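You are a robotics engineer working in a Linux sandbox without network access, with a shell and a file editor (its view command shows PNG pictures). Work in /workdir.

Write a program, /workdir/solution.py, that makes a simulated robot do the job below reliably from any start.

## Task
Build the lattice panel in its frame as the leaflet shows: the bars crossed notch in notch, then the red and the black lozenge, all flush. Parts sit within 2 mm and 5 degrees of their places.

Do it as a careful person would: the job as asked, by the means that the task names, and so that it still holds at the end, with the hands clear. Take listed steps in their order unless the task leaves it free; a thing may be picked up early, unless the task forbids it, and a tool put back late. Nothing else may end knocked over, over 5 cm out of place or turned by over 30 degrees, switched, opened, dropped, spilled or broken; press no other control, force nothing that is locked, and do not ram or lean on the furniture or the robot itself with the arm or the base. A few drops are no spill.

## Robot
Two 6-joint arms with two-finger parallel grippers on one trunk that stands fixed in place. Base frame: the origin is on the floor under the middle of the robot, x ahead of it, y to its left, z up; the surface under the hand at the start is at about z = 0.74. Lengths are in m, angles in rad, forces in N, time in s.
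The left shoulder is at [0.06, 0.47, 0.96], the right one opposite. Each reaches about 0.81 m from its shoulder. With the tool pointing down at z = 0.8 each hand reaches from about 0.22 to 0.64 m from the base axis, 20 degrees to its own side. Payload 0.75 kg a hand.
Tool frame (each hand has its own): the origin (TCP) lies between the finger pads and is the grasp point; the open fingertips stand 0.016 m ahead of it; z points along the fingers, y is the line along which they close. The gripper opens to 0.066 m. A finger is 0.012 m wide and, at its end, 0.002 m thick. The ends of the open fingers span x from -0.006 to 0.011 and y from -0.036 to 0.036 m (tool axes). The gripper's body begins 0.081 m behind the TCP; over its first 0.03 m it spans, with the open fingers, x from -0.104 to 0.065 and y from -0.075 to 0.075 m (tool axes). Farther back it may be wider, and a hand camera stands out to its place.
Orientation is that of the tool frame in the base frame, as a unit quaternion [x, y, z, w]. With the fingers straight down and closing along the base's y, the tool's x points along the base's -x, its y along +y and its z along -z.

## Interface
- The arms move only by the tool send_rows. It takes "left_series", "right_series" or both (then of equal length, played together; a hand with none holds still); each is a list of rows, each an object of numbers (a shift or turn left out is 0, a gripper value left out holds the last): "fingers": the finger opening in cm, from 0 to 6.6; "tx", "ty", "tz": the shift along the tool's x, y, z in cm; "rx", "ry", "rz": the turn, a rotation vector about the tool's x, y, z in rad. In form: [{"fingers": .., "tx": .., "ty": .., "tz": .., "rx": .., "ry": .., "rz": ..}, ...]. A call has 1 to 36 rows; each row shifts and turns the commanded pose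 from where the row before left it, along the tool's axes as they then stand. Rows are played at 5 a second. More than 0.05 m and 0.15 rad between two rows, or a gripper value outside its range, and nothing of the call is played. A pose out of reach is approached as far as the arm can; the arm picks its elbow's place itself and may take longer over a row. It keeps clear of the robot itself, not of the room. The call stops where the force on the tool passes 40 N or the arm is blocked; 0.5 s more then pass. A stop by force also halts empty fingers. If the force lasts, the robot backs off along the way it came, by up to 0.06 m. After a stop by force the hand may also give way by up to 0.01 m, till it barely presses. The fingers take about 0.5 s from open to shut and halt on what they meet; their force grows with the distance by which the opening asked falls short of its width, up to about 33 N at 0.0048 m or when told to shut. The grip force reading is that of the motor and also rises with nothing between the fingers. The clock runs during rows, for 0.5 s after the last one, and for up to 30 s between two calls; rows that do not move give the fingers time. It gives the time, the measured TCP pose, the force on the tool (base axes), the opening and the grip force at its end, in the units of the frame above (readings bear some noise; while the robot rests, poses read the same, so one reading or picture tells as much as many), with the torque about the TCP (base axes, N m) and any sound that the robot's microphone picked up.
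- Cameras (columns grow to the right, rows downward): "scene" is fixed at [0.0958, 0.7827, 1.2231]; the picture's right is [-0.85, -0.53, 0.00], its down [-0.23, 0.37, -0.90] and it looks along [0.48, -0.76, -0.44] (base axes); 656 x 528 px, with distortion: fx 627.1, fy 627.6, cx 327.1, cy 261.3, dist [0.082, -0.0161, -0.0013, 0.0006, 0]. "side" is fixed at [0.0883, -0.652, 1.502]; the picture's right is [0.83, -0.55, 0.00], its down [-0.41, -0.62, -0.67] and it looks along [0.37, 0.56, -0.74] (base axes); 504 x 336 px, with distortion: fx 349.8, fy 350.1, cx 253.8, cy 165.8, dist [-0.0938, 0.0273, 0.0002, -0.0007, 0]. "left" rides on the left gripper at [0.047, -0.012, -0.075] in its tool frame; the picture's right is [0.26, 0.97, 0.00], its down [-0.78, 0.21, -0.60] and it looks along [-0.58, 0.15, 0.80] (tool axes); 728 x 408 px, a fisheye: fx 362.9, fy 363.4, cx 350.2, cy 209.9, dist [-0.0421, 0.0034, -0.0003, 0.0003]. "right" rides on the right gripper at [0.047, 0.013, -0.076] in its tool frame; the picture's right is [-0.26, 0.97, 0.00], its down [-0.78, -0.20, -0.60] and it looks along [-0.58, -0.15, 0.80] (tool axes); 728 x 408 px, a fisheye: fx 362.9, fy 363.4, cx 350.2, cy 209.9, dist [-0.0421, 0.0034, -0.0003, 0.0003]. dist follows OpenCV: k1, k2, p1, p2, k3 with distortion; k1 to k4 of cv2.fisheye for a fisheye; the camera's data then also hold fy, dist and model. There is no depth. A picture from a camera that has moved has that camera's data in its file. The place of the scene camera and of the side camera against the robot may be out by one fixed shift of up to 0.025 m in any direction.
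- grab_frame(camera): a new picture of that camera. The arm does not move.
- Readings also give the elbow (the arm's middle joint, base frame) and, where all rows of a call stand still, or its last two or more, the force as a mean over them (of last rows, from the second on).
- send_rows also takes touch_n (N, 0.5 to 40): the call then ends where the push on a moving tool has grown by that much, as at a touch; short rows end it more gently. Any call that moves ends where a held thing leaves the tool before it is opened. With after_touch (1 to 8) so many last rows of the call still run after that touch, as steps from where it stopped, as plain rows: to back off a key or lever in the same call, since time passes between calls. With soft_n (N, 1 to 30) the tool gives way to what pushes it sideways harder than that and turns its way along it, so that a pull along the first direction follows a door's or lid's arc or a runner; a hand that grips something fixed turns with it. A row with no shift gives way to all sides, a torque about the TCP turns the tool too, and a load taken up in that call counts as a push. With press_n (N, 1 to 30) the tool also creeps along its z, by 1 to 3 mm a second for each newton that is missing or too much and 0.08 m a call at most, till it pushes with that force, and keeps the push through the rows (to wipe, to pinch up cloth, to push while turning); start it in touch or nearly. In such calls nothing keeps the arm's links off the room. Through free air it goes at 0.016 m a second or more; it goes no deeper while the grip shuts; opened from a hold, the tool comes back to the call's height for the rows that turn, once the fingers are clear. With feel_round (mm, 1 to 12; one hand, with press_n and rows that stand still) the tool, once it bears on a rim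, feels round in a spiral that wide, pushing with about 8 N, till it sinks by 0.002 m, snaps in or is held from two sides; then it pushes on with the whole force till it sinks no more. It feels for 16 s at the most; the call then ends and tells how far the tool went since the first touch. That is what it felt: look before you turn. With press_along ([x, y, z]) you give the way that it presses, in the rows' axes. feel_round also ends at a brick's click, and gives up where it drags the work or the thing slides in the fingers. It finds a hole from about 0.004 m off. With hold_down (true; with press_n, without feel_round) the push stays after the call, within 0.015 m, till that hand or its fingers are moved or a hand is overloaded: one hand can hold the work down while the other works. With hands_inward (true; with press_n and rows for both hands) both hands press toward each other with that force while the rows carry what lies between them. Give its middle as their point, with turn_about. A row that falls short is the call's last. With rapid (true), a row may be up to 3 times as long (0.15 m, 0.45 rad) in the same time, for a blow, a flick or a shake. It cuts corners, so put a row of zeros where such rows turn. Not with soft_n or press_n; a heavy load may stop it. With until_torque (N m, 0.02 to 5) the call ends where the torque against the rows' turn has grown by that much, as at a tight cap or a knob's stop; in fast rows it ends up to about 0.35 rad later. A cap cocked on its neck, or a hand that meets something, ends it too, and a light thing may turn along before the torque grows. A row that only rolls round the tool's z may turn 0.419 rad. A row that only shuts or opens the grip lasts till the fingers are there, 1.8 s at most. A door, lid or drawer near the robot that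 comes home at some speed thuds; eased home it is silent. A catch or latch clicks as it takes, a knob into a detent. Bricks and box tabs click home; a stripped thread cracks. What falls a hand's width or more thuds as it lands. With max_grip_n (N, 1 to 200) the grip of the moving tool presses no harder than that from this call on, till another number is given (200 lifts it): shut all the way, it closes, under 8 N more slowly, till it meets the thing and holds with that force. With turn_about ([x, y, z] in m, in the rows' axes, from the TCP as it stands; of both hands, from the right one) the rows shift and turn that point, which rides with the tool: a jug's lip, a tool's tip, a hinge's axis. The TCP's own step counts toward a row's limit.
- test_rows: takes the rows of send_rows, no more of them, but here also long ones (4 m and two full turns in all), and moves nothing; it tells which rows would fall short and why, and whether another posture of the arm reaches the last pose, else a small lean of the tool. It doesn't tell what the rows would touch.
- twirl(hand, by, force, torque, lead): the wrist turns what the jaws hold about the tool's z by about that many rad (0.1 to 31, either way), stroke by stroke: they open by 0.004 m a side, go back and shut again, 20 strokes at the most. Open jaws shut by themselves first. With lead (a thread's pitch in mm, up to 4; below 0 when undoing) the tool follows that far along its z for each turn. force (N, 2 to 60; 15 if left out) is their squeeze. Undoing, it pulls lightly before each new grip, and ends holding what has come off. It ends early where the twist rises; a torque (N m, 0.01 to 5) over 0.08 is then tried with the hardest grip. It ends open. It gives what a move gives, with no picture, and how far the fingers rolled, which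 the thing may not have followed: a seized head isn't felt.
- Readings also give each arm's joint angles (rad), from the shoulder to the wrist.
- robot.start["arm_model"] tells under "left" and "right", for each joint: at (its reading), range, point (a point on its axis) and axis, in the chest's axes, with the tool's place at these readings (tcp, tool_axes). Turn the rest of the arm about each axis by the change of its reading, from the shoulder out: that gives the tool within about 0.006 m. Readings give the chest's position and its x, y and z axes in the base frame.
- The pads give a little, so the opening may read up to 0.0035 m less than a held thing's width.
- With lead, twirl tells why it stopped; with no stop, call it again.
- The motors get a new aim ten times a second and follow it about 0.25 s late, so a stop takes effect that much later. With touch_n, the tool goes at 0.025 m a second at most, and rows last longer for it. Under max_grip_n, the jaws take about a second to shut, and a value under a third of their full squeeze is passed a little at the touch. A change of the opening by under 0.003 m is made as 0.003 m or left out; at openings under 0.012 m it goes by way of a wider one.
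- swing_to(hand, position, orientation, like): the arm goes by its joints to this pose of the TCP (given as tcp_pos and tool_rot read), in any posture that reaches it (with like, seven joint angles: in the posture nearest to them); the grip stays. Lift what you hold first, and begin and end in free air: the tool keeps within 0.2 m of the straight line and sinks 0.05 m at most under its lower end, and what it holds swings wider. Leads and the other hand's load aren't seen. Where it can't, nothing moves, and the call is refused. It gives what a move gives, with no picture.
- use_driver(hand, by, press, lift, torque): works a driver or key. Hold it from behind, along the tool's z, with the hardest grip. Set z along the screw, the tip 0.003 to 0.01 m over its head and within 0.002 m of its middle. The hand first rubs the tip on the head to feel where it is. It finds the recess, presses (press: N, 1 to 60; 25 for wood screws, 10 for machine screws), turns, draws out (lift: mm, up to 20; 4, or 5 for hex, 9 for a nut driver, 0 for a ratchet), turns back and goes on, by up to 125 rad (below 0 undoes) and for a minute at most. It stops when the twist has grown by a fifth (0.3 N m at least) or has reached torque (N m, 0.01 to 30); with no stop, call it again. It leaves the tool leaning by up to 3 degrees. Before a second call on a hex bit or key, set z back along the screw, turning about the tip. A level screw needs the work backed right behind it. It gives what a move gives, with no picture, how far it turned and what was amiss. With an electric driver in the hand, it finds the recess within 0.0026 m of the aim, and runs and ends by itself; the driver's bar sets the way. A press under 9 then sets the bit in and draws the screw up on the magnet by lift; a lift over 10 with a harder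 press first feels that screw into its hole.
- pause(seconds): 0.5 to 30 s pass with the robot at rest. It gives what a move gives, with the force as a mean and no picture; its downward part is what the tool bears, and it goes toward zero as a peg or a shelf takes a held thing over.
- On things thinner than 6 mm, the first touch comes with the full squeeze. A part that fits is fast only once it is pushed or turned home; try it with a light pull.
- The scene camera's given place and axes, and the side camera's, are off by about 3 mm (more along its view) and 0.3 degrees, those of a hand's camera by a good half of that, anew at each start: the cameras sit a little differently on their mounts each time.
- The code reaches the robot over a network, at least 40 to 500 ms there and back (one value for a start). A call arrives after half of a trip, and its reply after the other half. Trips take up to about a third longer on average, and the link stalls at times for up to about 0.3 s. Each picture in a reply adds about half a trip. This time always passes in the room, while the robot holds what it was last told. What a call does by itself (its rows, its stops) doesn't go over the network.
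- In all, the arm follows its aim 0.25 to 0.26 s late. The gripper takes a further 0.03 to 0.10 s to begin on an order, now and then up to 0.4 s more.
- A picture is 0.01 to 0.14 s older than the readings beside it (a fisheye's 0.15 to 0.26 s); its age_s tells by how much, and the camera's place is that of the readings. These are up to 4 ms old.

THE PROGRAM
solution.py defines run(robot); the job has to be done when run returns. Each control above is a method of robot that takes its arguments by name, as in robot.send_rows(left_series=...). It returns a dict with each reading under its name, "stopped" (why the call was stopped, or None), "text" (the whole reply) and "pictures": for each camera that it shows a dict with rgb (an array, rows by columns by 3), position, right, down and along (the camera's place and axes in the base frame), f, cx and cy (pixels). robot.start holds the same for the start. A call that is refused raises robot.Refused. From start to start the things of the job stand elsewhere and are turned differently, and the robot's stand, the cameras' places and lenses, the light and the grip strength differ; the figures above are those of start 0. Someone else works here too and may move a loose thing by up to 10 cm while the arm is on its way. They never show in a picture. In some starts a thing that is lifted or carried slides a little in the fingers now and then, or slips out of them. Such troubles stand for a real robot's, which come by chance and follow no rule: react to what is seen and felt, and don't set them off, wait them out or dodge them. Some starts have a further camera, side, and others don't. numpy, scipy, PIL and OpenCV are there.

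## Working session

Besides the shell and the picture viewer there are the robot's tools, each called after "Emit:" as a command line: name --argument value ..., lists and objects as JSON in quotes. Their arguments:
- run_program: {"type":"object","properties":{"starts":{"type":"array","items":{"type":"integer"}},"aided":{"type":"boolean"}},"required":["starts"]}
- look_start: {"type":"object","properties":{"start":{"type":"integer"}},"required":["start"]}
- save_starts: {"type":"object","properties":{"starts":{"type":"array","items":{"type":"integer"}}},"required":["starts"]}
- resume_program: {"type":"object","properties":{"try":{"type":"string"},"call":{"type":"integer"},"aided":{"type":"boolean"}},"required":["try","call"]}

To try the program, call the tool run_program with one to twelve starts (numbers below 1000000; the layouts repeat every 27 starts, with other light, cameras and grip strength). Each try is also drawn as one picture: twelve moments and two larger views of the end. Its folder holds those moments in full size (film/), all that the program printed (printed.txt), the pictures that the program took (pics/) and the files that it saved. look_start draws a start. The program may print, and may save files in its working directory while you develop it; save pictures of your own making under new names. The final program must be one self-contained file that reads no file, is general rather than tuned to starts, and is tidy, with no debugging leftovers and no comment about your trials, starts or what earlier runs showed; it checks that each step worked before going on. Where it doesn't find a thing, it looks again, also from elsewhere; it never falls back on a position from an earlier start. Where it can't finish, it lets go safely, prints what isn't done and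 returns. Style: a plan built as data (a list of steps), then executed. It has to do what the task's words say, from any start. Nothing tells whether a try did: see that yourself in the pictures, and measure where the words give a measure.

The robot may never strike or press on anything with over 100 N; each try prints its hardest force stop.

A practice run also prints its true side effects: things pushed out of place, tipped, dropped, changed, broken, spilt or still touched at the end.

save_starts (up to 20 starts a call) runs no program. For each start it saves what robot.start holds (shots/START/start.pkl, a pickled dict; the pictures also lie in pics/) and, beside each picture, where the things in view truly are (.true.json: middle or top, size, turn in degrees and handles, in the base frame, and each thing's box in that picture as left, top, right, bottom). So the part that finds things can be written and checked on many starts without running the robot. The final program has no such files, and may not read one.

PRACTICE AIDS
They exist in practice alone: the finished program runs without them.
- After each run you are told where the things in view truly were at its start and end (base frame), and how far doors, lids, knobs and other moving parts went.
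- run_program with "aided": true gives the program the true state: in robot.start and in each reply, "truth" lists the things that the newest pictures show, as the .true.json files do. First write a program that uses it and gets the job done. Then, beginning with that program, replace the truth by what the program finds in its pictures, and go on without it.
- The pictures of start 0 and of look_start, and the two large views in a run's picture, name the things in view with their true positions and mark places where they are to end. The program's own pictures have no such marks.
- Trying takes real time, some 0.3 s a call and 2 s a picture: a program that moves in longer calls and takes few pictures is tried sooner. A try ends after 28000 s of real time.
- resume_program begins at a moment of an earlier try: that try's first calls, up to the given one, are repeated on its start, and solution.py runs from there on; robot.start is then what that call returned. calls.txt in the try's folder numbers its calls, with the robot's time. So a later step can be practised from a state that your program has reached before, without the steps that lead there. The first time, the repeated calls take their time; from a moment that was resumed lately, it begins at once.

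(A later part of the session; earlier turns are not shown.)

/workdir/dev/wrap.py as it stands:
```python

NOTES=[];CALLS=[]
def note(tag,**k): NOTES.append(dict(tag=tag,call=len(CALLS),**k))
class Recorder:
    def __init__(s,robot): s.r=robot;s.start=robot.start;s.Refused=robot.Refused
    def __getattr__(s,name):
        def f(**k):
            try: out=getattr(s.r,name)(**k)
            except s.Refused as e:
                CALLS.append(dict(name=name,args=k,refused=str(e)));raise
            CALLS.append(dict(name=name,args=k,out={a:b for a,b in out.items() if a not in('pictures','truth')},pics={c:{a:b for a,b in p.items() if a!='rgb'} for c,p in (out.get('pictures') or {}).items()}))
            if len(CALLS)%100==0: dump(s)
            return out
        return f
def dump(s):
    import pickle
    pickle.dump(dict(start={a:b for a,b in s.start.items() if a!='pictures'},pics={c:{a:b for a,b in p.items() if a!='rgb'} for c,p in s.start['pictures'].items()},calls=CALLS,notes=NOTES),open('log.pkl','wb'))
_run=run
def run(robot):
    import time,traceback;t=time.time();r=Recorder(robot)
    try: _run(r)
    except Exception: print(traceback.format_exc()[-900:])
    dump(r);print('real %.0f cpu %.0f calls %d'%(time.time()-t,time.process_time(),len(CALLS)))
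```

```bash
cd /workdir && ls && wc -l src/* && cat build.sh && cat src/a_geom.py src/c_arm.py
```

```text
build.sh
dev
lib.py
pics
r
runs
shots
solution.py
src
start0
tt.py
v
  136 src/a_geom.py
  442 src/b_vision.py
  128 src/c_arm.py
  146 src/d_scene.py
  124 src/e_bench.py
  230 src/f_routes.py
  295 src/g_skills.py
  154 src/z_main.py
 1655 total
#!/bin/bash
# build.sh [main.py] : dev build;  build.sh final : tidy build
cd /workdir
if [ "$1" = final ]; then cat src/[a-z]_*.py | grep -v '# dbg$' > solution.py
elif [ -n "$1" ]; then cat src/[a-y]_*.py $1 dev/wrap.py > solution.py
else cat src/[a-z]_*.py dev/wrap.py > solution.py; fi
python3 -c "compile(open('solution.py').read(),'s','exec')"; wc -l solution.py
"""Builds the lattice panel: six notched bars, then the red and the black lozenge.

Poses are 4 x 4 matrices in the base frame. A part's x runs along it, y through its
thickness and z up; the frame's origin is the middle of its top.
"""
import itertools
from dataclasses import dataclass, field

import cv2
import numpy as np
from scipy.spatial.transform import Rotation

MM, DEG = 1e-3, np.pi / 180
X, Y, Z = np.eye(3)
HANDS = ("left", "right")

TABLE = 0.740
PANEL = TABLE + 24 * MM
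PITCH = 58 * MM
FRAME_OUT, FRAME_IN = 132 * MM, 112 * MM


# ---------------------------------------------------------------- geometry

def turn(vector):
    return cv2.Rodrigues(np.asarray(vector, float))[0]


def rotvec(matrix):
    return Rotation.from_matrix(matrix).as_rotvec()


def pose(position=(0, 0, 0), rotation=np.eye(3)):
    out = np.eye(4)
    out[:3, :3], out[:3, 3] = rotation, position
    return out


def level(x, y, z, yaw):
    return pose((x, y, z), turn(Z * yaw))


def spin(axis, angle):
    return pose(rotation=turn(axis * angle))


def inverse(m):
    return pose(-m[:3, :3].T @ m[:3, 3], m[:3, :3].T)


def carry(m, points):
    """Points given in a pose's axes, in the outer ones. An array of poses gives a set of points for each."""
    shift = m[:3, 3] if m.ndim == 2 else m[..., None, :3, 3]
    return np.asarray(points) @ np.swapaxes(m[..., :3, :3], -1, -2) + shift


def nudged(m, step):
    """Shifts a pose by step[:3] and turns it about its own origin by step[3:] (base axes)."""
    return pose(m[:3, 3] + step[:3], turn(step[3:]) @ m[:3, :3])


def gap(a, b):
    """The step that nudges b into a."""
    return np.r_[a[:3, 3] - b[:3, 3], rotvec(a[:3, :3] @ b[:3, :3].T)]


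def raised(m, height):
    return pose(Z * height) @ m


def yaw_of(m):
    return np.arctan2(m[1, 0], m[0, 0])


def wrap(angle, period=2 * np.pi):
    return (angle + period / 2) % period - period / 2


def norm(v):
    return np.linalg.norm(v, axis=-1)


def unit(v):
    return v / (norm(v)[..., None] + 1e-15)


def spread(m, shift, tilt, about=None):
    """Covariance of a step of m, given deviations along and about m's own axes."""
    axes = np.kron(np.eye(2), m[:3, :3])
    if about is not None:
        axes[:3, 3:] = np.cross(m[:3, :3].T, m[:3, 3] - about).T
    sigma = np.r_[np.ones(3) * shift * MM, np.ones(3) * tilt * DEG]
    return axes * sigma ** 2 @ axes.T


# ---------------------------------------------------------------- kinematics

UPPER_ARM, ELBOW_BEND, FOREARM, HAND_LENGTH = 0.30585, 0.196, 0.300, 0.1998
SHOULDER = {"left": np.array([0.06, 0.47, 0.96]), "right": np.array([0.06, -0.47, 0.96])}
POINTING_DOWN = spin(Y, np.pi)


def forward(hand, q):
    waist = turn(Z * q[0])
    elbow = SHOULDER[hand] + waist @ turn(Y * (q[1] + ELBOW_BEND))[:, 2] * UPPER_ARM
    forearm = waist @ turn(Y * (q[1] + q[2]))
    tool = forearm @ turn(Z * q[3]) @ turn(Y * q[4]) @ turn(Z * q[5])
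    return pose(elbow + forearm[:, 2] * FOREARM + tool[:, 2] * HAND_LENGTH, tool)


def wrist_of(hand, tool):
    return tool[..., :3, 3] - tool[..., :3, 2] * HAND_LENGTH - SHOULDER[hand]


def joints(hand, tool):
    """The joint angles for a tool pose, or for an array of them."""
    w = wrist_of(hand, tool)
    bend = np.arccos(np.clip((norm(w) ** 2 - UPPER_ARM ** 2 - FOREARM ** 2) / (2 * UPPER_ARM * FOREARM), -1, 1))
    waist = np.arctan2(w[..., 1], w[..., 0])
    lift = np.arctan2(norm(w[..., :2]), w[..., 2]) - np.arctan2(FOREARM * np.sin(bend), UPPER_ARM + FOREARM * np.cos(bend))
    (cw, sw), (cf, sf) = ((np.cos(angle)[..., None], np.sin(angle)[..., None]) for angle in (waist, lift + bend))
    x, y, z = (tool[..., k, :3] for k in range(3))
    outward, across = cw * x + sw * y, cw * y - sw * x
    under, along = cf * outward - sf * z, sf * outward + cf * z
    return np.stack([waist, lift - ELBOW_BEND, bend + ELBOW_BEND, np.arctan2(across[..., 2], under[..., 2]),
                     np.arccos(np.clip(along[..., 2], -1, 1)), np.arctan2(along[..., 1], -along[..., 0])], -1)


def hand_pose(position, yaw=0.0, lean=0.0, side=0.0):
    """Fingers down and the camera behind them; lean points them ahead, side to the left."""
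    return level(*position, yaw) @ spin(X, side) @ spin(Y, -lean) @ POINTING_DOWN


def read_pose(reading, hand):
    return pose(reading[hand + "_tcp_pos"], Rotation.from_quat(reading[hand + "_tool_rot"]).as_matrix())


# ---------------------------------------------------------------- moving the arms

JOINT_RANGE = np.array([[-3.03, -1.7, 0.38, -3.0, 0.1, -3.03], [3.03, 1.222, 3.05, 3.0, 2.18, 3.03]])
JOINT_MARGIN = np.array([0.05, 0.035, 0.05, 0.1, 0.04, 0.11])
REACH, FULL_REACH = 0.5945, 0.6025
OPEN = 66 * MM


def within_reach(hand, tool, reach=REACH):
    """The pose itself, or the nearest one towards the shoulder that the wrist gets to."""
    w = wrist_of(hand, tool)
    level_reach = np.sqrt(reach ** 2 - w[2] ** 2)
    return pose(np.r_[w[:2] * min(0, level_reach / norm(w[:2]) - 1), 0]) @ tool


def between(a, b, count):
    step = gap(b, a)
    return [nudged(a, step * k / count) for k in range(1, count + 1)]


def as_row(a, b):
    step = inverse(a) @ b
    return dict(zip(("tx", "ty", "tz", "rx", "ry", "rz"), np.r_[step[:3, 3] * 100, rotvec(step[:3, :3])].tolist()))


class Arm:
    """One arm. Its joints sag and stick, so every command leads the wanted angle by that much."""

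    def __init__(self, robot, hand):
        self.robot, self.hand = robot, hand
        self.take(robot.start)
        self.aim = read_pose(robot.start, hand)
        self.given_mount = inverse(self.aim) @ camera_pose(robot.start["pictures"][hand])
        self.model = ArmModel(hand, self.given_mount)
        self.lead_error = np.zeros((2, 6))
        self.held = None    # the Part in the fingers, with its place in the tool's axes

    def take(self, reading):
        self.q = joints(self.hand, read_pose(reading, self.hand))
        self.opening = reading[self.hand + "_grip_width"]
        self.stopped = reading["stopped"]

    @property
    def tool(self):
        return self.model.tool(self.q)

    def effort(self, tools):
        """How awkward each of these tool poses is for the arm; infinite where it is out of reach."""
        q, stretch = self.model.joints(tools), norm(wrist_of(self.hand, tools))
        within = (stretch < REACH) & ((q > JOINT_RANGE[0] + JOINT_MARGIN) & (q < JOINT_RANGE[1] - JOINT_MARGIN)).all(-1)
        cost = (0.6 * ramp(stretch, REACH - 0.025, REACH) ** 2 + 0.4 * ramp(q[..., 1], 1.12, 1.19) ** 2
                + 2 * ramp(q[..., 4], 0.6, 0.14) ** 2 + ramp(np.abs(q[..., 3]), 1.0, 2.5) + (q[..., 5] / 3) ** 4
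                + 0.4 * ramp(tools[..., 1, 1], 0.3, -1))
        return np.where(within, cost, np.inf)

    def look(self):
        picture = self.robot.grab_frame(camera=self.hand)["pictures"][self.hand]
        view = View(self.hand, picture, self.opening, self.given_mount).calibrate(self.model)
        self.q = view.q
        return view

    def leads(self, q):
        """The command's lead on each joint while its angle falls, and while it rises."""
        upper, fore = np.sin(q[1] + ELBOW_BEND), np.sin(q[1] + q[2])
        middle = np.array([0, -1 - 17 * upper - 9 * fore, -6.5, 0, 0, 0])
        half = np.array([2.4, 11.5 + 7.5 * upper - 3 * fore, 6, 2.2, 3.5, 2.5])
        return np.array([middle - half, middle + half]) * 1e-3 + self.lead_error

    def jump(self, target):
        """Swings by the joints to a pose, which also sets the commanded pose anew."""
        q = self.model.joints(target)
        self.aim = forward(self.hand, q + self.leads(q).mean(0))
        self.take(self.robot.swing_to(hand=self.hand, position=self.aim[:3, 3].tolist(),
                                      orientation=Rotation.from_matrix(self.aim[:3, :3]).as_quat().tolist()))

    def follow(self, path, fingers=None, free=False):
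        """Runs through true tool poses, one a row. In free air, it learns the leads from where it ends."""
        first = q = self.q
        lead = joints(self.hand, self.aim) - q
        rows = []
        for target in path:
            wanted = self.model.joints(within_reach(self.hand, target, FULL_REACH)).clip(*JOINT_RANGE)
            lead = np.clip(lead + 12 * (wanted - q), *self.leads(wanted))
            before, q = q, wanted
            aim = forward(self.hand, q + lead)
            step = gap(aim, self.aim)
            for stage in between(self.aim, aim, 1 + int(max(norm(step[:3]) / 0.048, norm(step[3:]) / 0.145))):
                rows.append(as_row(self.aim, stage))
                self.aim = stage
        self.send(rows + [{}], fingers)
        if free and not self.stopped:
            for j in np.flatnonzero((np.abs(self.q - first) > 3e-3) & (np.abs(q - before) > 1e-4) & (np.abs(q - self.q) < 0.015)):
                edge = int(q[j] > before[j])
                self.lead_error[edge, j] += 0.12 * (lead[j] + q[j] - self.q[j] - self.leads(q)[edge, j])
        note("follow", hand=self.hand, first=first, before=before, wanted=q, lead=lead, got=self.q, edges=self.leads(q), free=free, n=len(rows), target=path[-1], tool=self.tool)  # dbg

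    def send(self, rows, fingers=None):
        if fingers is not None:
            rows[0]["fingers"] = fingers * 100
        for k in range(0, len(rows), 36):
            self.take(self.robot.send_rows(**{self.hand + "_series": rows[k:k + 36]}))
            if self.stopped:
                print("STOPPED", self.stopped)  # dbg
                self.aim = forward(self.hand, self.q)
                break

    def set_fingers(self, opening):
        self.send([{}], opening)

    def glide(self, target, step=8 * MM, fingers=None, free=True):
        """A short straight move that slows down towards its end."""
        start = self.tool
        change = gap(target, start)
        count = 1 + int(1.5 * max(norm(change[:3]), norm(change[3:]) * 0.12) / step)
        self.follow([nudged(start, change * np.sin(np.pi / 2 * k / count)) for k in range(1, count + 1)], fingers, free)

    def route(self, start, target):
        """Poses from start to target: the wrist on a straight line, the hand turning as its joints allow."""
        qa, qb = self.model.joints(start), self.model.joints(target)
        span = max(norm(target[:3, 3] - start[:3, 3]) / 0.042, np.abs(qb - qa).max() / 0.14, norm(gap(target, start)[3:]) / 0.13)
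        count = 2 + int(span * 1.15)
        pace = np.minimum(np.minimum(np.arange(count) + 0.7, np.arange(count)[::-1] + 0.3), 2)
        path = []
        for t in np.cumsum(pace) / pace.sum():
            rotation = self.model.tool(qa + (qb - qa) * t)[:3, :3]
            path.append(within_reach(self.hand, pose(start[:3, 3] + (target[:3, 3] - start[:3, 3]) * t, rotation)))
        return path[:-1] + [target]
```

```bash
cd /workdir && cat src/b_vision.py src/d_scene.py
```

```text
# ---------------------------------------------------------------- models of the things

def box(x0, x1, y0, y1, z0, z1):
    return np.array([(x0, y0), (x1, y0), (x1, y1), (x0, y1)]) * MM, z0 * MM, z1 * MM


def all_round(prisms):
    return [(outline @ turn(Z * k * np.pi / 2)[:2, :2].T, z0, z1) for outline, z0, z1 in prisms for k in range(4)]


def planes_of(prism):
    """Eight rows (normal, offset) that bound a prism."""
    outline, z0, z1 = prism
    sides = unit(np.cross(np.c_[np.roll(outline, -1, 0) - outline, np.zeros(len(outline))], Z))
    rows = [np.r_[n, n[:2] @ p] for n, p in zip(sides, outline)] + [np.r_[Z, z1], np.r_[-Z, -z0]]
    return np.array(rows + rows[-1:] * (8 - len(rows)))


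class Shape:
    """Points along the edges of a union of prisms, and the coarse blocks that hide things behind it."""

    def __init__(self, cue, size, prisms, blocks, step):
        self.cue, self.size = cue, np.array(size) * MM
        self.blocks = np.array([planes_of(b) for b in blocks])
        rows = []
        for prism in prisms:
            outline, z0, z1 = prism
            sides = planes_of(prism)[:len(outline), :3]
            for k, (a, b) in enumerate(zip(outline, np.roll(outline, -1, 0))):
                rows += self.sample(np.r_[a, z1], np.r_[b, z1], Z, sides[k], step)
                rows += self.sample(np.r_[a, z0], np.r_[b, z0], -Z, sides[k], step)
                rows += self.sample(np.r_[a, z0], np.r_[a, z1], sides[k - 1], sides[k], step)
        rows = np.array(rows)
        solids = np.array([planes_of(p) for p in prisms])
        for a, b in ((1, -1), (-1, 1)):
            beside = rows[:, 0] + 1e-4 * (a * rows[:, 2] + b * rows[:, 3])
            rows = rows[~(solids[..., :3] @ beside.T < solids[..., 3:]).all(1).any(0)]
        self.edges = rows

    @staticmethod
    def sample(a, b, face, other_face, step):
        count = max(2, int(norm(b - a) / (step * MM)))
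        return [(a + (b - a) * t, unit(b - a), face, other_face) for t in (np.arange(count) + 0.5) / count]


def bar_shape():
    cuts = [-119.5, -62.3, -53.7, -4.3, 4.3, 53.7, 62.3, 119.5]
    prisms = [box(-119.5, 119.5, -4, 4, -10, 0)] + [box(a, b, -4, 4, 0, 10) for a, b in zip(cuts[::2], cuts[1::2])]
    return Shape("bar", (239, 8, 20), prisms, [box(-119.5, 119.5, -4, 4, -10, 10)], 2.5)


def slat_shape(cue):
    prism = np.array([(-34.5, 0), (-31, -3.5), (31, -3.5), (34.5, 0), (31, 3.5), (-31, 3.5)]) * MM, -9.5 * MM, 9.5 * MM
    return Shape(cue, (69, 7, 19), [prism], [prism], 1.3)


def frame_shape():
    cuts = [-112, -62.6, -53.4, -4.6, 4.6, 53.4, 62.6, 120]
    rail = [box(120, 132, -120, 132, -20, 0)] + [box(112, 120, a, b, -20, 0) for a, b in zip(cuts[::2], cuts[1::2])]
    return Shape("frame", (264, 264, 20), all_round(rail), all_round([box(112, 132, -132, 132, -20, 0)]), 3.5)


def finger_outline(opening):
    """Edge points of both fingers in the tool frame, as rows of a Shape's edges."""
    a, b, c, d, e = np.array([(8.24, 0.08, 15.67), (-1.42, -0.06, 15.32), (-21.43, 5.58, -40),
                              (8.24, 1.86, 15.67), (15.48, 17.3, -20)]) * MM
    rows = np.array(Shape.sample(a, b, Z, Z, 1) + Shape.sample(b, b + 0.6 * (c - b), -X, -X, 1.5)
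                    + Shape.sample(d, d + 0.8 * (e - d), Y, Y, 1.5))
    rows[:, 0, 1] += opening / 2
    return np.concatenate([rows, rows * (1, -1, 1)])


SHAPES = {"frame": frame_shape(), "bar": bar_shape(), "red": slat_shape("red"), "black": slat_shape("black")}
FINGER_HULLS = [
    np.array([(8.3, 0, 15.7), (8.3, 1.8, 15.7), (-1.5, 0, 15.4), (-1.5, 1.8, 15.4), (-28, 7.4, -58), (-28, 28, -58),
              (19.5, 26, -39.5), (18.3, 6, -39.5), (18, 28, -60), (19, 8, -60)]) * MM,
    np.array([(17 + 11.5 * np.cos(a), y, -52 + 11.5 * np.sin(a)) for a in np.arange(0, 6.2, 0.62) for y in (7, 29)]
             + list(itertools.product((-25, 20), (7, 29), (-60, -85)))) * MM]


# ---------------------------------------------------------------- pictures

def ramp(value, zero, one):
    return np.clip((value - zero) / (one - zero), 0, 1)


def lookup(image, pixels):
    flat = pixels.reshape(len(pixels), -1, 2).astype(np.float32)
    values = cv2.remap(image, flat[..., 0], flat[..., 1], cv2.INTER_LINEAR, borderMode=cv2.BORDER_CONSTANT)
    return values.reshape(pixels.shape[:-1] + image.shape[2:])


def camera_pose(picture):
    u, _, vt = np.linalg.svd(np.array([picture["right"], picture["down"], picture["along"]]).T)
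    return pose(picture["position"], u @ vt)


class View:
    """A hand camera's picture, with the joint angles and the finger opening that go with it."""

    def __init__(self, hand, picture, opening, given_mount):
        self.hand, self.rgb, self.opening = hand, picture["rgb"], opening
        self.focal = np.array([picture["f"], picture["fy"]])
        self.centre = np.array([picture["cx"], picture["cy"]])
        self.distortion = np.r_[picture["dist"][::-1], 1]
        self.camera = camera_pose(picture)
        self.q = joints(hand, self.camera @ inverse(given_mount))
        self.tool = self.clear = self.cast = self.maps = None

    def calibrate(self, model):
        self.tool = model.tool(self.q)
        self.camera = self.tool @ model.mount
        self.cast, self.maps = model.cast, {}
        self.clear = np.zeros(self.rgb.shape[:2], np.float32)
        cv2.circle(self.clear, tuple(self.centre.astype(int).tolist()), 372, 1, -1)
        for hull, side in itertools.product(FINGER_HULLS, (1, -1)):
            points = (hull + Y * self.opening / 2) * (1, side, 1)
            points = np.concatenate([(points[:, None] * t + points * (1 - t)).reshape(-1, 3) for t in (0.25, 0.5)])
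            cv2.fillConvexPoly(self.clear, cv2.convexHull(self.pixels(carry(self.tool, points)).astype(np.int32)), 0)
        self.clear = cv2.erode(self.clear, np.ones((7, 7), np.uint8), borderValue=0)
        return self

    @property
    def eye(self):
        return self.camera[:3, 3]

    def pixels(self, points):
        local = (points - self.eye) @ self.camera[:3, :3]
        radius = np.hypot(local[..., 0], local[..., 1]) + 1e-12
        angle = np.minimum(np.arctan2(radius, local[..., 2]), 1.6)
        scale = angle * np.polyval(self.distortion, angle ** 2) / radius
        return local[..., :2] * scale[..., None] * self.focal + self.centre

    def colours(self):
        """Log brightness and the red-green and green-blue log ratios, without the camera's cast."""
        logs = np.log(cv2.GaussianBlur(self.rgb.astype(np.float32), (0, 0), 0.9) + 8) - self.cast.astype(np.float32)
        return logs.max(2), logs[..., 0] - logs[..., 1], logs[..., 1] - logs[..., 2]

    def cue(self, name):
        """How much each pixel looks like the named material, from 0 to 1."""
        if not self.maps:
            light, rg, gb = self.colours()
            lit = ramp(light, np.log(32), np.log(52))
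            self.maps = {
                "frame": ramp(rg + gb, 0.1, 0.25) * ramp(rg, 0.9, 0.7),
                "wood": ramp(rg + gb, -0.05, 0.03),
                "table": ramp(rg + gb, 0, -0.3) * lit,
                "red": ramp(rg, 0.45, 0.8),
                "bar": ramp(rg + gb, -0.15, -0.03) * ramp(rg, 0.25, 0.12) * ramp(light, np.log(70), np.log(150)),
                "black": ramp(light, np.log(115), np.log(70)) * ramp(rg + gb, -0.32, -0.17) * ramp(rg, 0.45, 0.25),
                "finger": ramp(light, np.log(150), np.log(40))}
        return self.maps[name].astype(np.float32, copy=False)


def hidden(eye, points, scenery):
    """Which points lie behind the blocks of the (shape, pose) pairs."""
    out = np.zeros(len(points), bool)
    for shape, place in scenery:
        back = inverse(place)
        start, end = carry(back, points), carry(back, eye)
        normals, offsets = shape.blocks[..., :3], shape.blocks[..., 3:] - 0.05 * MM
        room, rate = offsets - normals @ start.T, normals @ (end - start).T + 1e-12
        reach = room / rate
        out |= (np.where(rate < 0, reach, 0).max(1).clip(0) < np.where(rate > 0, reach, 1).min(1)).any(0)
    return out


# ---------------------------------------------------------------- fitting models to pictures

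@dataclass
class Fit:
    pose: np.ndarray
    information: np.ndarray = field(default_factory=lambda: np.zeros((6, 6)))
    seen: float = 0.0       # the share of the outline that is in view
    support: float = 0.0    # the share of that which lies on an edge of the right colour


def visible_edges(view, shape, place, scenery):
    """The edge points that the view can show, their tangents, outward directions, and which are outline."""
    points = carry(place, shape.edges[:, 0])
    tangent, face, other_face = (shape.edges[:, k] @ place[:3, :3].T for k in (1, 2, 3))
    sight = unit(view.eye - points)
    facing = np.array([(sight * face).sum(1), (sight * other_face).sum(1)])
    outward = unit(np.cross(tangent, sight))
    outward *= np.sign((outward * (face + other_face)).sum(1))[:, None]
    keep = (facing.max(0) > 0) & (np.abs((tangent * sight).sum(1)) < 0.97)
    keep[keep] = ~hidden(view.eye, points[keep], [(shape, place)])
    rim = keep & (facing.min(0) <= 0)
    rim[rim] = ~hidden(view.eye, (points + 0.4 * MM * outward - 0.04 * sight)[rim], [(shape, place)])
    if shape.cue in ("red", "black"):   # lacquer mirrors the room where it is seen at a slant
        rim &= ~((facing > 0) & (facing < 0.25)).any(0)
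    whole = max(rim.sum(), 1)
    keep &= rim | (np.abs(facing).min(0) > 0.07)
    keep &= lookup(view.clear, view.pixels(points)) > 0.5
    keep[keep] = ~hidden(view.eye, points[keep], scenery)
    return points[keep], tangent[keep], outward[keep], rim[keep], (rim & keep).sum() / whole


def find_edges(view, cue, points, tangent, outward, rim, radius):
    """Searches across each edge point; gives the pixels found, the normals there and which are good."""
    at = view.pixels(points)
    along = unit(view.pixels(points + 1e-4 * tangent) - at)
    normal = along[:, ::-1] * (-1, 1)
    normal *= np.sign(((view.pixels(points + 1e-4 * outward) - at) * normal).sum(1))[:, None]
    offsets = np.arange(-radius - 3, radius + 3.1, 0.5)
    line = at[:, None] + normal[:, None] * offsets[:, None]
    material = lookup(view.cue("wood" if cue in ("bar", "frame") and radius <= 3 else cue), line)
    rows = np.arange(len(at))
    if radius > 3:
        drop = cv2.filter2D(material, -1, np.r_[np.ones(6), 0, -np.ones(6)][None] / 6)[:, 6:-6]
        best = (drop - 0.25 * np.abs(offsets[6:-6]) / radius).argmax(1)
        return line[rows, best + 6], normal, rim & (drop[rows, best] > 0.3)
    colour = np.mean([lookup(view.rgb, line + k * along[:, None]) for k in (-1, 0, 1)], 0)
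    contrast = norm(np.roll(colour, -2, 1) - np.roll(colour, 2, 1))
    best = contrast[:, 6:-6].argmax(1) + 6
    before, peak, after = (contrast[rows, best + k] for k in (-1, 0, 1))
    shift = offsets[best] + 0.25 * np.clip((before - after) / (before - 2 * peak + after - 1e-6), -2, 2)
    good = (peak > 14) & (peak >= before) & (peak >= after) & (material[rows, best - 5] > 0.3)
    return at + normal * shift[:, None], normal, good


def refine(view, place, guess, covariance, points, found, normal, scale):
    """Robust Gauss-Newton steps that bring the points onto the edges found for them."""
    local, prior = carry(inverse(place), points), np.linalg.inv(covariance)
    for k in range(5):
        points = carry(place, local)
        at = view.pixels(points)
        miss = ((at - found) * normal).sum(1)
        slope = np.stack([((view.pixels(points + 1e-5 * axis) - at) * normal).sum(1) for axis in (X, Y, Z)], 1) / 1e-5
        jacobian = np.c_[slope, np.cross(points - place[:3, 3], slope)]
        sigma = max(0.6, scale / (1.5 + k))
        weight = 0.25 / (sigma * (1 + (miss / sigma) ** 2)) ** 2
        information = jacobian.T * weight @ jacobian
        place = nudged(place, -np.linalg.solve(information + prior, jacobian.T @ (weight * miss) + prior @ gap(place, guess)))
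    return place, information, miss


def fit(view, shape, guess, covariance, scenery=(), radii=(12, 6, 3, 2), start=None):
    """Moves a shape from the guess onto its edges in the picture."""
    place = guess if start is None else start
    for radius in radii:
        points, tangent, outward, rim, seen = visible_edges(view, shape, place, scenery)
        if rim.sum() < 12:
            return Fit(guess)
        found, normal, good = find_edges(view, shape.cue, points, tangent, outward, rim, radius)
        place, information, miss = refine(view, place, guess, covariance, points[good], found[good], normal[good], radius)
    return Fit(place, information, seen, (rim[good] & (np.abs(miss) < 1.2)).sum() / rim.sum())


def notch_contrast(views, place):
    """How clearly the views show the edges of a bar's notches where this pose puts them."""
    contrast = []
    for view in views:
        points, tangent, _, _, _ = visible_edges(view, SHAPES["bar"], place, ())
        points = points[(np.abs(tangent @ place[:3, 0]) < 0.5) & (np.abs(carry(inverse(place), points)[:, 0]) < 0.1)]
        if len(points):
            line = lookup(view.rgb, view.pixels(points[:, None] + np.linspace(-3, 3, 13)[:, None] * MM * place[:3, 0]))
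            contrast += list(norm(line[:, 3:].astype(float) - line[:, :-3]).max(1))
    return np.mean(contrast) if contrast else 0.0


def fit_fingers(view, mount):
    """The tool's pose in the camera's frame, from the fingers' outline."""
    view.camera = np.eye(4)
    place = guess = inverse(mount)
    edges = finger_outline(view.opening)
    for radius in (16, 8, 3, 2):
        points, tangent, outward = carry(place, edges[:, 0]), edges[:, 1] @ place[:3, :3].T, edges[:, 2] @ place[:3, :3].T
        found, normal, good = find_edges(view, "finger", points, tangent, outward, np.ones(len(points), bool), radius)
        place, information, _ = refine(view, place, guess, spread(guess, 2, 0.3, np.zeros(3)),
                                       points[good], found[good], normal[good], radius)
    return Fit(place, information)


# ---------------------------------------------------------------- searching the table

CELL = 2 * MM


class Ground:
    """A grid over a stretch of the table, onto which pictures are laid out."""

    def __init__(self, x0, x1, y0, y1):
        self.origin = np.array([x0, y0])
        self.points = np.stack(np.meshgrid(np.arange(x0, x1, CELL), np.arange(y0, y1, CELL), indexing="ij"), -1)

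    @classmethod
    def around(cls, place, half):
        x, y = place[:2, 3]
        return cls(x - half, x + half, y - half, y + half)

    def at_height(self, height):
        return np.dstack([self.points, np.full(self.points.shape[:2], height)])

    def cells(self, points):
        """Column and row of the points in a map over this grid."""
        return (points[..., 1::-1] - self.origin[::-1]) / CELL

    def bare(self, views):
        """How plainly the best view shows the table itself at each spot."""
        points, best = self.at_height(TABLE), 0
        for view in views:
            at = view.pixels(points)
            best = np.maximum(best, lookup(view.clear, at) * lookup(view.cue("table"), at))
        return best

    def average(self, views, cue, height):
        """The cue's mean over the views at this height, and how well each spot is seen."""
        points = self.at_height(height)
        total = weights = 0
        for view in views:
            at, sight = view.pixels(points), view.eye - points
            weight = lookup(view.clear, at) * ramp(sight[..., 2] / norm(sight), 0.4, 0.85) * ramp(norm(sight), 0.75, 0.4)
            total, weights = total + weight * lookup(view.cue(cue), at), weights + weight
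        return total / (weights + 1e-6), np.minimum(weights * 4, 1)

    def matches(self, views, shape, height, yaws, count, within=np.inf):
        """The best level poses of a shape that lie apart from each other, each with a score up to 1."""
        mean, known = self.average(views, shape.cue, height)
        evidence = ((mean - 0.5) * known).astype(np.float32)
        kernels = [template(shape, yaw) for yaw in yaws]
        scores = np.array([cv2.filter2D(evidence, -1, k, borderType=cv2.BORDER_CONSTANT) + k.sum() / 2 for k in kernels])
        score, yaw_at, out = scores.max(0), np.asarray(yaws)[scores.argmax(0)], []
        score[norm(self.points - self.points.mean((0, 1))) > within] = -1
        for _ in range(count):
            at = np.unravel_index(score.argmax(), score.shape)
            place = level(*self.points[at], height, yaw_at[at])
            out.append((float(score[at]), place))
            local = np.abs((self.points - place[:2, 3]) @ place[:2, :2])
            score[(local < shape.size[:2] / 2 + (10 * MM, 15 * MM)).all(-1)] = -1
        return out


def template(shape, yaw):
    """A kernel that favours the shape's material inside its outline and none around it."""
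    half = shape.size[:2] / 2
    ticks = np.arange(-int(norm(half + 16 * MM) / CELL), int(norm(half + 16 * MM) / CELL) + 1) * CELL
    local = np.stack(np.meshgrid(ticks, ticks, indexing="ij"), -1) @ turn(Z * yaw)[:2, :2]
    outside = (np.abs(local) - half).max(-1)
    if shape.cue == "frame":
        outside = np.maximum(outside, FRAME_IN - FRAME_OUT - outside)
    core = ramp(outside, 1 * MM, -1 * MM)
    around = ramp(np.abs(outside - 12 * MM), 4 * MM, 2 * MM)
    ends = around * (np.abs(local[..., 1]) < half[1]) * (shape.cue == "black")
    return (core / core.sum() - around / around.sum() - 0.8 * ends / max(ends.sum(), 1)).astype(np.float32)


# ---------------------------------------------------------------- calibration

@dataclass
class ArmModel:
    """What turns joint readings into the true poses of a hand and its camera."""
    hand: str
    mount: np.ndarray
    offsets: np.ndarray = field(default_factory=lambda: np.zeros(9))
    cast: np.ndarray = field(default_factory=lambda: np.zeros(3))

    def tool(self, q):
        return pose(self.offsets[6:]) @ forward(self.hand, q + self.offsets[:6])

    def joints(self, tool):
        return joints(self.hand, pose(-self.offsets[6:]) @ tool) - self.offsets[:6]


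def camera_spread(view, place, shift, tilt):
    """How a thing's pose seems to vary because the camera's pose is uncertain."""
    return spread(place, shift, tilt, view.eye)


def whitener(information, slack):
    return np.linalg.inv(np.linalg.cholesky(np.linalg.inv(information + 1e-3 * np.eye(6)) + slack))


def solve_arms(given, frame, sightings, finger_fits):
    """Joint offsets, camera mounts and the frame's pose that best explain the sightings."""
    prior = np.r_[np.array([15, 15, 20, 30, 30, 45]) * 1e-3, np.ones(3) * 1.5 * MM, np.ones(3) * 2 * MM, np.ones(3) * 0.3 * DEG]

    def unpack(v):
        models = {}
        for hand, own in zip(HANDS, v[3:].reshape(2, -1) * prior):
            models[hand] = ArmModel(hand, nudged(given[hand].mount, own[9:]), own[:9], given[hand].cast)
        return models, nudged(frame, np.array([v[0], v[1], 0, 0, 0, v[2]]) * 0.03)

    def misses(v):
        models, place = unpack(v)
        out = [v]
        for view, camera, found, white in sightings:
            model = models[view.hand]
            out.append(white @ gap(camera @ inverse(model.tool(view.q) @ model.mount) @ place, found))
        for hand, found, white in finger_fits:
            out.append(white @ gap(inverse(models[hand].mount), found))
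        return np.concatenate(out)

    v = np.zeros(33)
    for scale in (1e3, 30, 10, 4, 3, 3):
        miss = misses(v)
        weight = np.r_[np.ones(33), np.repeat(1 / (1 + (norm(miss[33:].reshape(-1, 6)) / scale) ** 2), 6)]
        jacobian = np.array([misses(v + 1e-4 * step) - miss for step in np.eye(33)]).T / 1e-4
        v -= np.linalg.solve(jacobian.T * weight @ jacobian, jacobian.T @ (weight * miss))
    return unpack(v)


def colour_cast(views):
    """A camera's tint, as log gains of red, green and blue, judged by the table's blue."""
    samples = []
    for view in views:
        light, rg, gb = view.colours()
        blue = (rg + gb < -0.15) & (light > np.log(80)) & (view.clear > 0)
        samples.append(np.c_[rg[blue], gb[blue]][::20])
    rg, gb = np.median(np.concatenate(samples), 0)
    return np.array([rg + 0.11, 0, -gb - 0.20]).clip(-0.12, 0.12)


def find_frame(views):
    return Ground(0.2, 0.85, -0.35, 0.45).matches(views, SHAPES["frame"], PANEL, np.arange(-45, 45, 3) * DEG, 1)[0]


def calibrate(views, given):
    """Calibrates both arms on their pictures of the frame; gives their models and the frame's pose."""
    finger_fits = []
    for view in views:
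        found = fit_fingers(view.calibrate(given[view.hand]), given[view.hand].mount)
        finger_fits.append((view.hand, found.pose, whitener(found.information, spread(found.pose, 1.0, 0.5))))
        view.calibrate(given[view.hand])
    shape, frame = SHAPES["frame"], find_frame(views)[1]
    for shift, tilt, radii in ((8, 2.5, (24, 24, 12, 12, 6, 3, 2)), (4, 1.5, (20, 12, 6, 3, 2)), (2, 0.7, (10, 5, 3, 2))):
        sightings = []
        for view in views:
            start = frame
            if shift > 5:
                yaws = yaw_of(frame) + np.arange(-6, 7, 2) * DEG
                start = Ground.around(frame, 0.2).matches([view], shape, PANEL, yaws, 1, 0.045)[0][1]
            found = fit(view, shape, frame, camera_spread(view, frame, shift, tilt), radii=radii, start=start)
            if found.seen > 0.25 and found.support > 0.65:
                slack = camera_spread(view, frame, 0.5, 0.15) + spread(frame, 0.05, 0.02)
                sightings.append((view, view.camera, found.pose, whitener(found.information, slack)))
        models, frame = solve_arms(given, frame, sightings, finger_fits)
        for view in views:
            view.calibrate(models[view.hand])
    return models, frame, sightings



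# ---------------------------------------------------------------- parts, slots and obstacles

HALF_TURNS = np.array([np.eye(4), spin(Z, np.pi)])
FIXTURE_TOP, SLOT_FLOOR = TABLE + 10 * MM, TABLE + 6 * MM
LEAFLET_SLOPE = 65 * DEG
SHOWS_TABLE, PLAINLY_TABLE = 0.4, 0.66


@dataclass(eq=False)
class Part:
    """A bar or a slat. Its place has z up; roll counts its quarter turns about its length (2: notches down)."""
    kind: str
    place: np.ndarray
    roll: int = 0

    @property
    def shape(self):
        return SHAPES[self.kind]

    @property
    def pose(self):
        return self.place @ spin(X, self.roll * np.pi / 2)

    @pose.setter
    def pose(self, value):
        self.place = value @ spin(X, -self.roll * np.pi / 2)

    @property
    def flat(self):
        return self.roll % 2 == 1

    @property
    def size(self):
        return self.shape.size[[0, 2, 1] if self.flat else [0, 1, 2]]

    @property
    def outline(self):
        """Points along its four long edges, in the axes of its place."""
        return np.array(list(itertools.product(np.linspace(-1, 1, 9), (-1, 1), (-1, 1)))) * self.size / 2

    def at(self, place):
        return Part(self.kind, place, self.roll)

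    def moved(self, by):
        return self.at(by @ self.place)

    def turned(self):
        """The same part, with its place's x the other way."""
        return Part(self.kind, self.place @ HALF_TURNS[1], -self.roll % 4)


def slat_slots(kind, cells):
    return [Part(kind, level(x * PITCH / 2, y * PITCH / 2, -10.5 * MM, -45 * DEG * np.sign(x * y))) for x, y in cells]


SLOTS = ([Part("bar", level(k * PITCH, 0, -10 * MM, 90 * DEG)) for k in (1, 0, -1)]
         + [Part("bar", level(0, k * PITCH, -10 * MM, 0), 2) for k in (-1, 0, 1)]
         + slat_slots("red", [(1, 1), (-1, -1), (1, -1), (-1, 1)])
         + slat_slots("black", [(3, 1), (1, 3), (-1, -3), (-3, -1), (3, -1), (1, -3), (-1, 3), (-3, 1)]))


def blocks_of(things):
    """The blocks of (shape, pose) pairs, as planes in the base frame."""
    out = [np.zeros((0, 8, 4))]
    for shape, place in things:
        normals = shape.blocks[..., :3] @ place[:3, :3].T
        out.append(np.dstack([normals, shape.blocks[..., 3] + normals @ place[:3, 3]]))
    return np.concatenate(out)


def distance_to(blocks, points):
    """How far each point lies outside the nearest block; negative inside one."""
    out = np.full(points.shape[:-1], np.inf)
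    for planes in blocks:
        out = np.minimum(out, (points @ planes[:, :3].T - planes[:, 3]).max(-1))
    return out


def upright_block(points, top):
    """The smallest box round these points of the table."""
    corners = cv2.boxPoints(cv2.minAreaRect((points / MM).astype(np.float32))).astype(float) * MM
    return planes_of((corners[cv2.convexHull(corners.astype(np.float32), returnPoints=False)[:, 0]], TABLE - 1, top))


def leaflet_block(points):
    """A wedge round the leaflet, given its footprint: the face that leans back, and two flanks."""
    hull = cv2.convexHull((points / MM).astype(np.float32))
    corners = cv2.approxPolyDP(hull, 8, True)[:, 0].astype(float) * MM
    a, b = max(zip(corners, np.roll(corners, -1, 0)), key=lambda e: min(e[0][1] - e[1][1], 0.25) * 10 - e[0][0] - e[1][0])
    facing = unit(np.cross(np.r_[b - a, 0], Z))
    normals = [facing * np.sin(LEAFLET_SLOPE) + Z * np.cos(LEAFLET_SLOPE), turn(-Z * 60 * DEG) @ facing, turn(Z * 60 * DEG) @ facing]
    return np.array([np.r_[n, n @ np.r_[p, TABLE]] for n, p in zip(normals, (a, a, b))])


def areas(ground, mask):
    """The connected stretches of a map as sets of points, largest first, without threads and slivers."""
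    count, labels = cv2.connectedComponents(cv2.morphologyEx(mask.astype(np.uint8), cv2.MORPH_OPEN, np.ones((5, 5), np.uint8)))
    found = sorted((ground.points[labels == k] for k in range(1, count)), key=len, reverse=True)
    return [area for area in found if min(cv2.minAreaRect(area.astype(np.float32))[1]) > 22 * MM]


def stands_on_fixture(ground, bare, place, length):
    """Whether something covers the table on both sides of a part, as the rack and the board do."""
    along = np.arange(-length / 2, length / 2, CELL)[:, None] * X
    sides = [lookup(bare, ground.cells(carry(place, along + side * 17 * MM * Y))) for side in (1, -1)]
    return (np.maximum(*sides) < SHOWS_TABLE).sum() * CELL > min(0.4 * length, 30 * MM)


def find_fixtures(ground, bare, table, things):
    """Blocks for what covers the table besides the known things: the low fixtures, and the leaflet."""
    points = ground.at_height(TABLE + 5 * MM)
    unexplained = (distance_to(table, points) < -15 * MM) & (distance_to(things, points) > 6 * MM)
    far = areas(ground, unexplained & (bare < PLAINLY_TABLE) & (points[..., 0] > 0.6))
    leaflet = [leaflet_block(area) for area in far if area[:, 0].max() > 0.88 and np.ptp(area[:, 1]) > 0.3][:1]
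    low = areas(ground, unexplained & (bare < SHOWS_TABLE) & (distance_to(leaflet, points) > 10 * MM))
    return np.reshape([upright_block(area, FIXTURE_TOP) for area in low], (-1, 8, 4)), np.reshape(leaflet, (-1, 3, 4))


def showing(views, part, count):
    """The nearest views that show most of a part."""
    views = [v for v in views if lookup(v.clear, v.pixels(carry(part.place, part.outline * 0.8))).mean() > 0.6]
    return sorted(views, key=lambda v: norm(v.eye - part.place[:3, 3]))[:count]


def settle(views, part, covariance, radii, scenery=()):
    """Fits a part to several views; gives how well they bear it out."""
    guess = part.pose
    steps = [gap(fit(view, part.shape, guess, covariance, scenery, radii).pose, guess) for view in views]
    part.pose = guess = nudged(guess, np.median(steps, 0))
    return np.mean([fit(v, part.shape, guess, camera_spread(v, guess, 0.3, 0.1), scenery, (3, 2)).support for v in views])


def recognise(views, kind, rough, floor, radii, scenery=()):
    """How a part lies near a rough place: on edge or flat, and which way its notches face."""
    options = []
    for roll in range(4 if kind == "bar" else 2):
        part = Part(kind, rough, roll)
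        part.place = level(*rough[:2, 3], (FIXTURE_TOP if part.flat and floor > TABLE else floor) + part.size[2] / 2, yaw_of(rough))
        options.append((settle(views, part, spread(part.place, (5, 4, 0.7), (0.3, 0.3, 3)), radii, scenery), part))
    support, part = max(options, key=lambda option: option[0] - option[1].flat * (0.25 if floor > TABLE else 0.1))
    if kind == "bar" and not part.flat:
        up, down = (notch_contrast(views, options[roll][1].pose) for roll in (0, 2))
        support, part = options[0 if up > 1.4 * down else 2]
    return support, part
```

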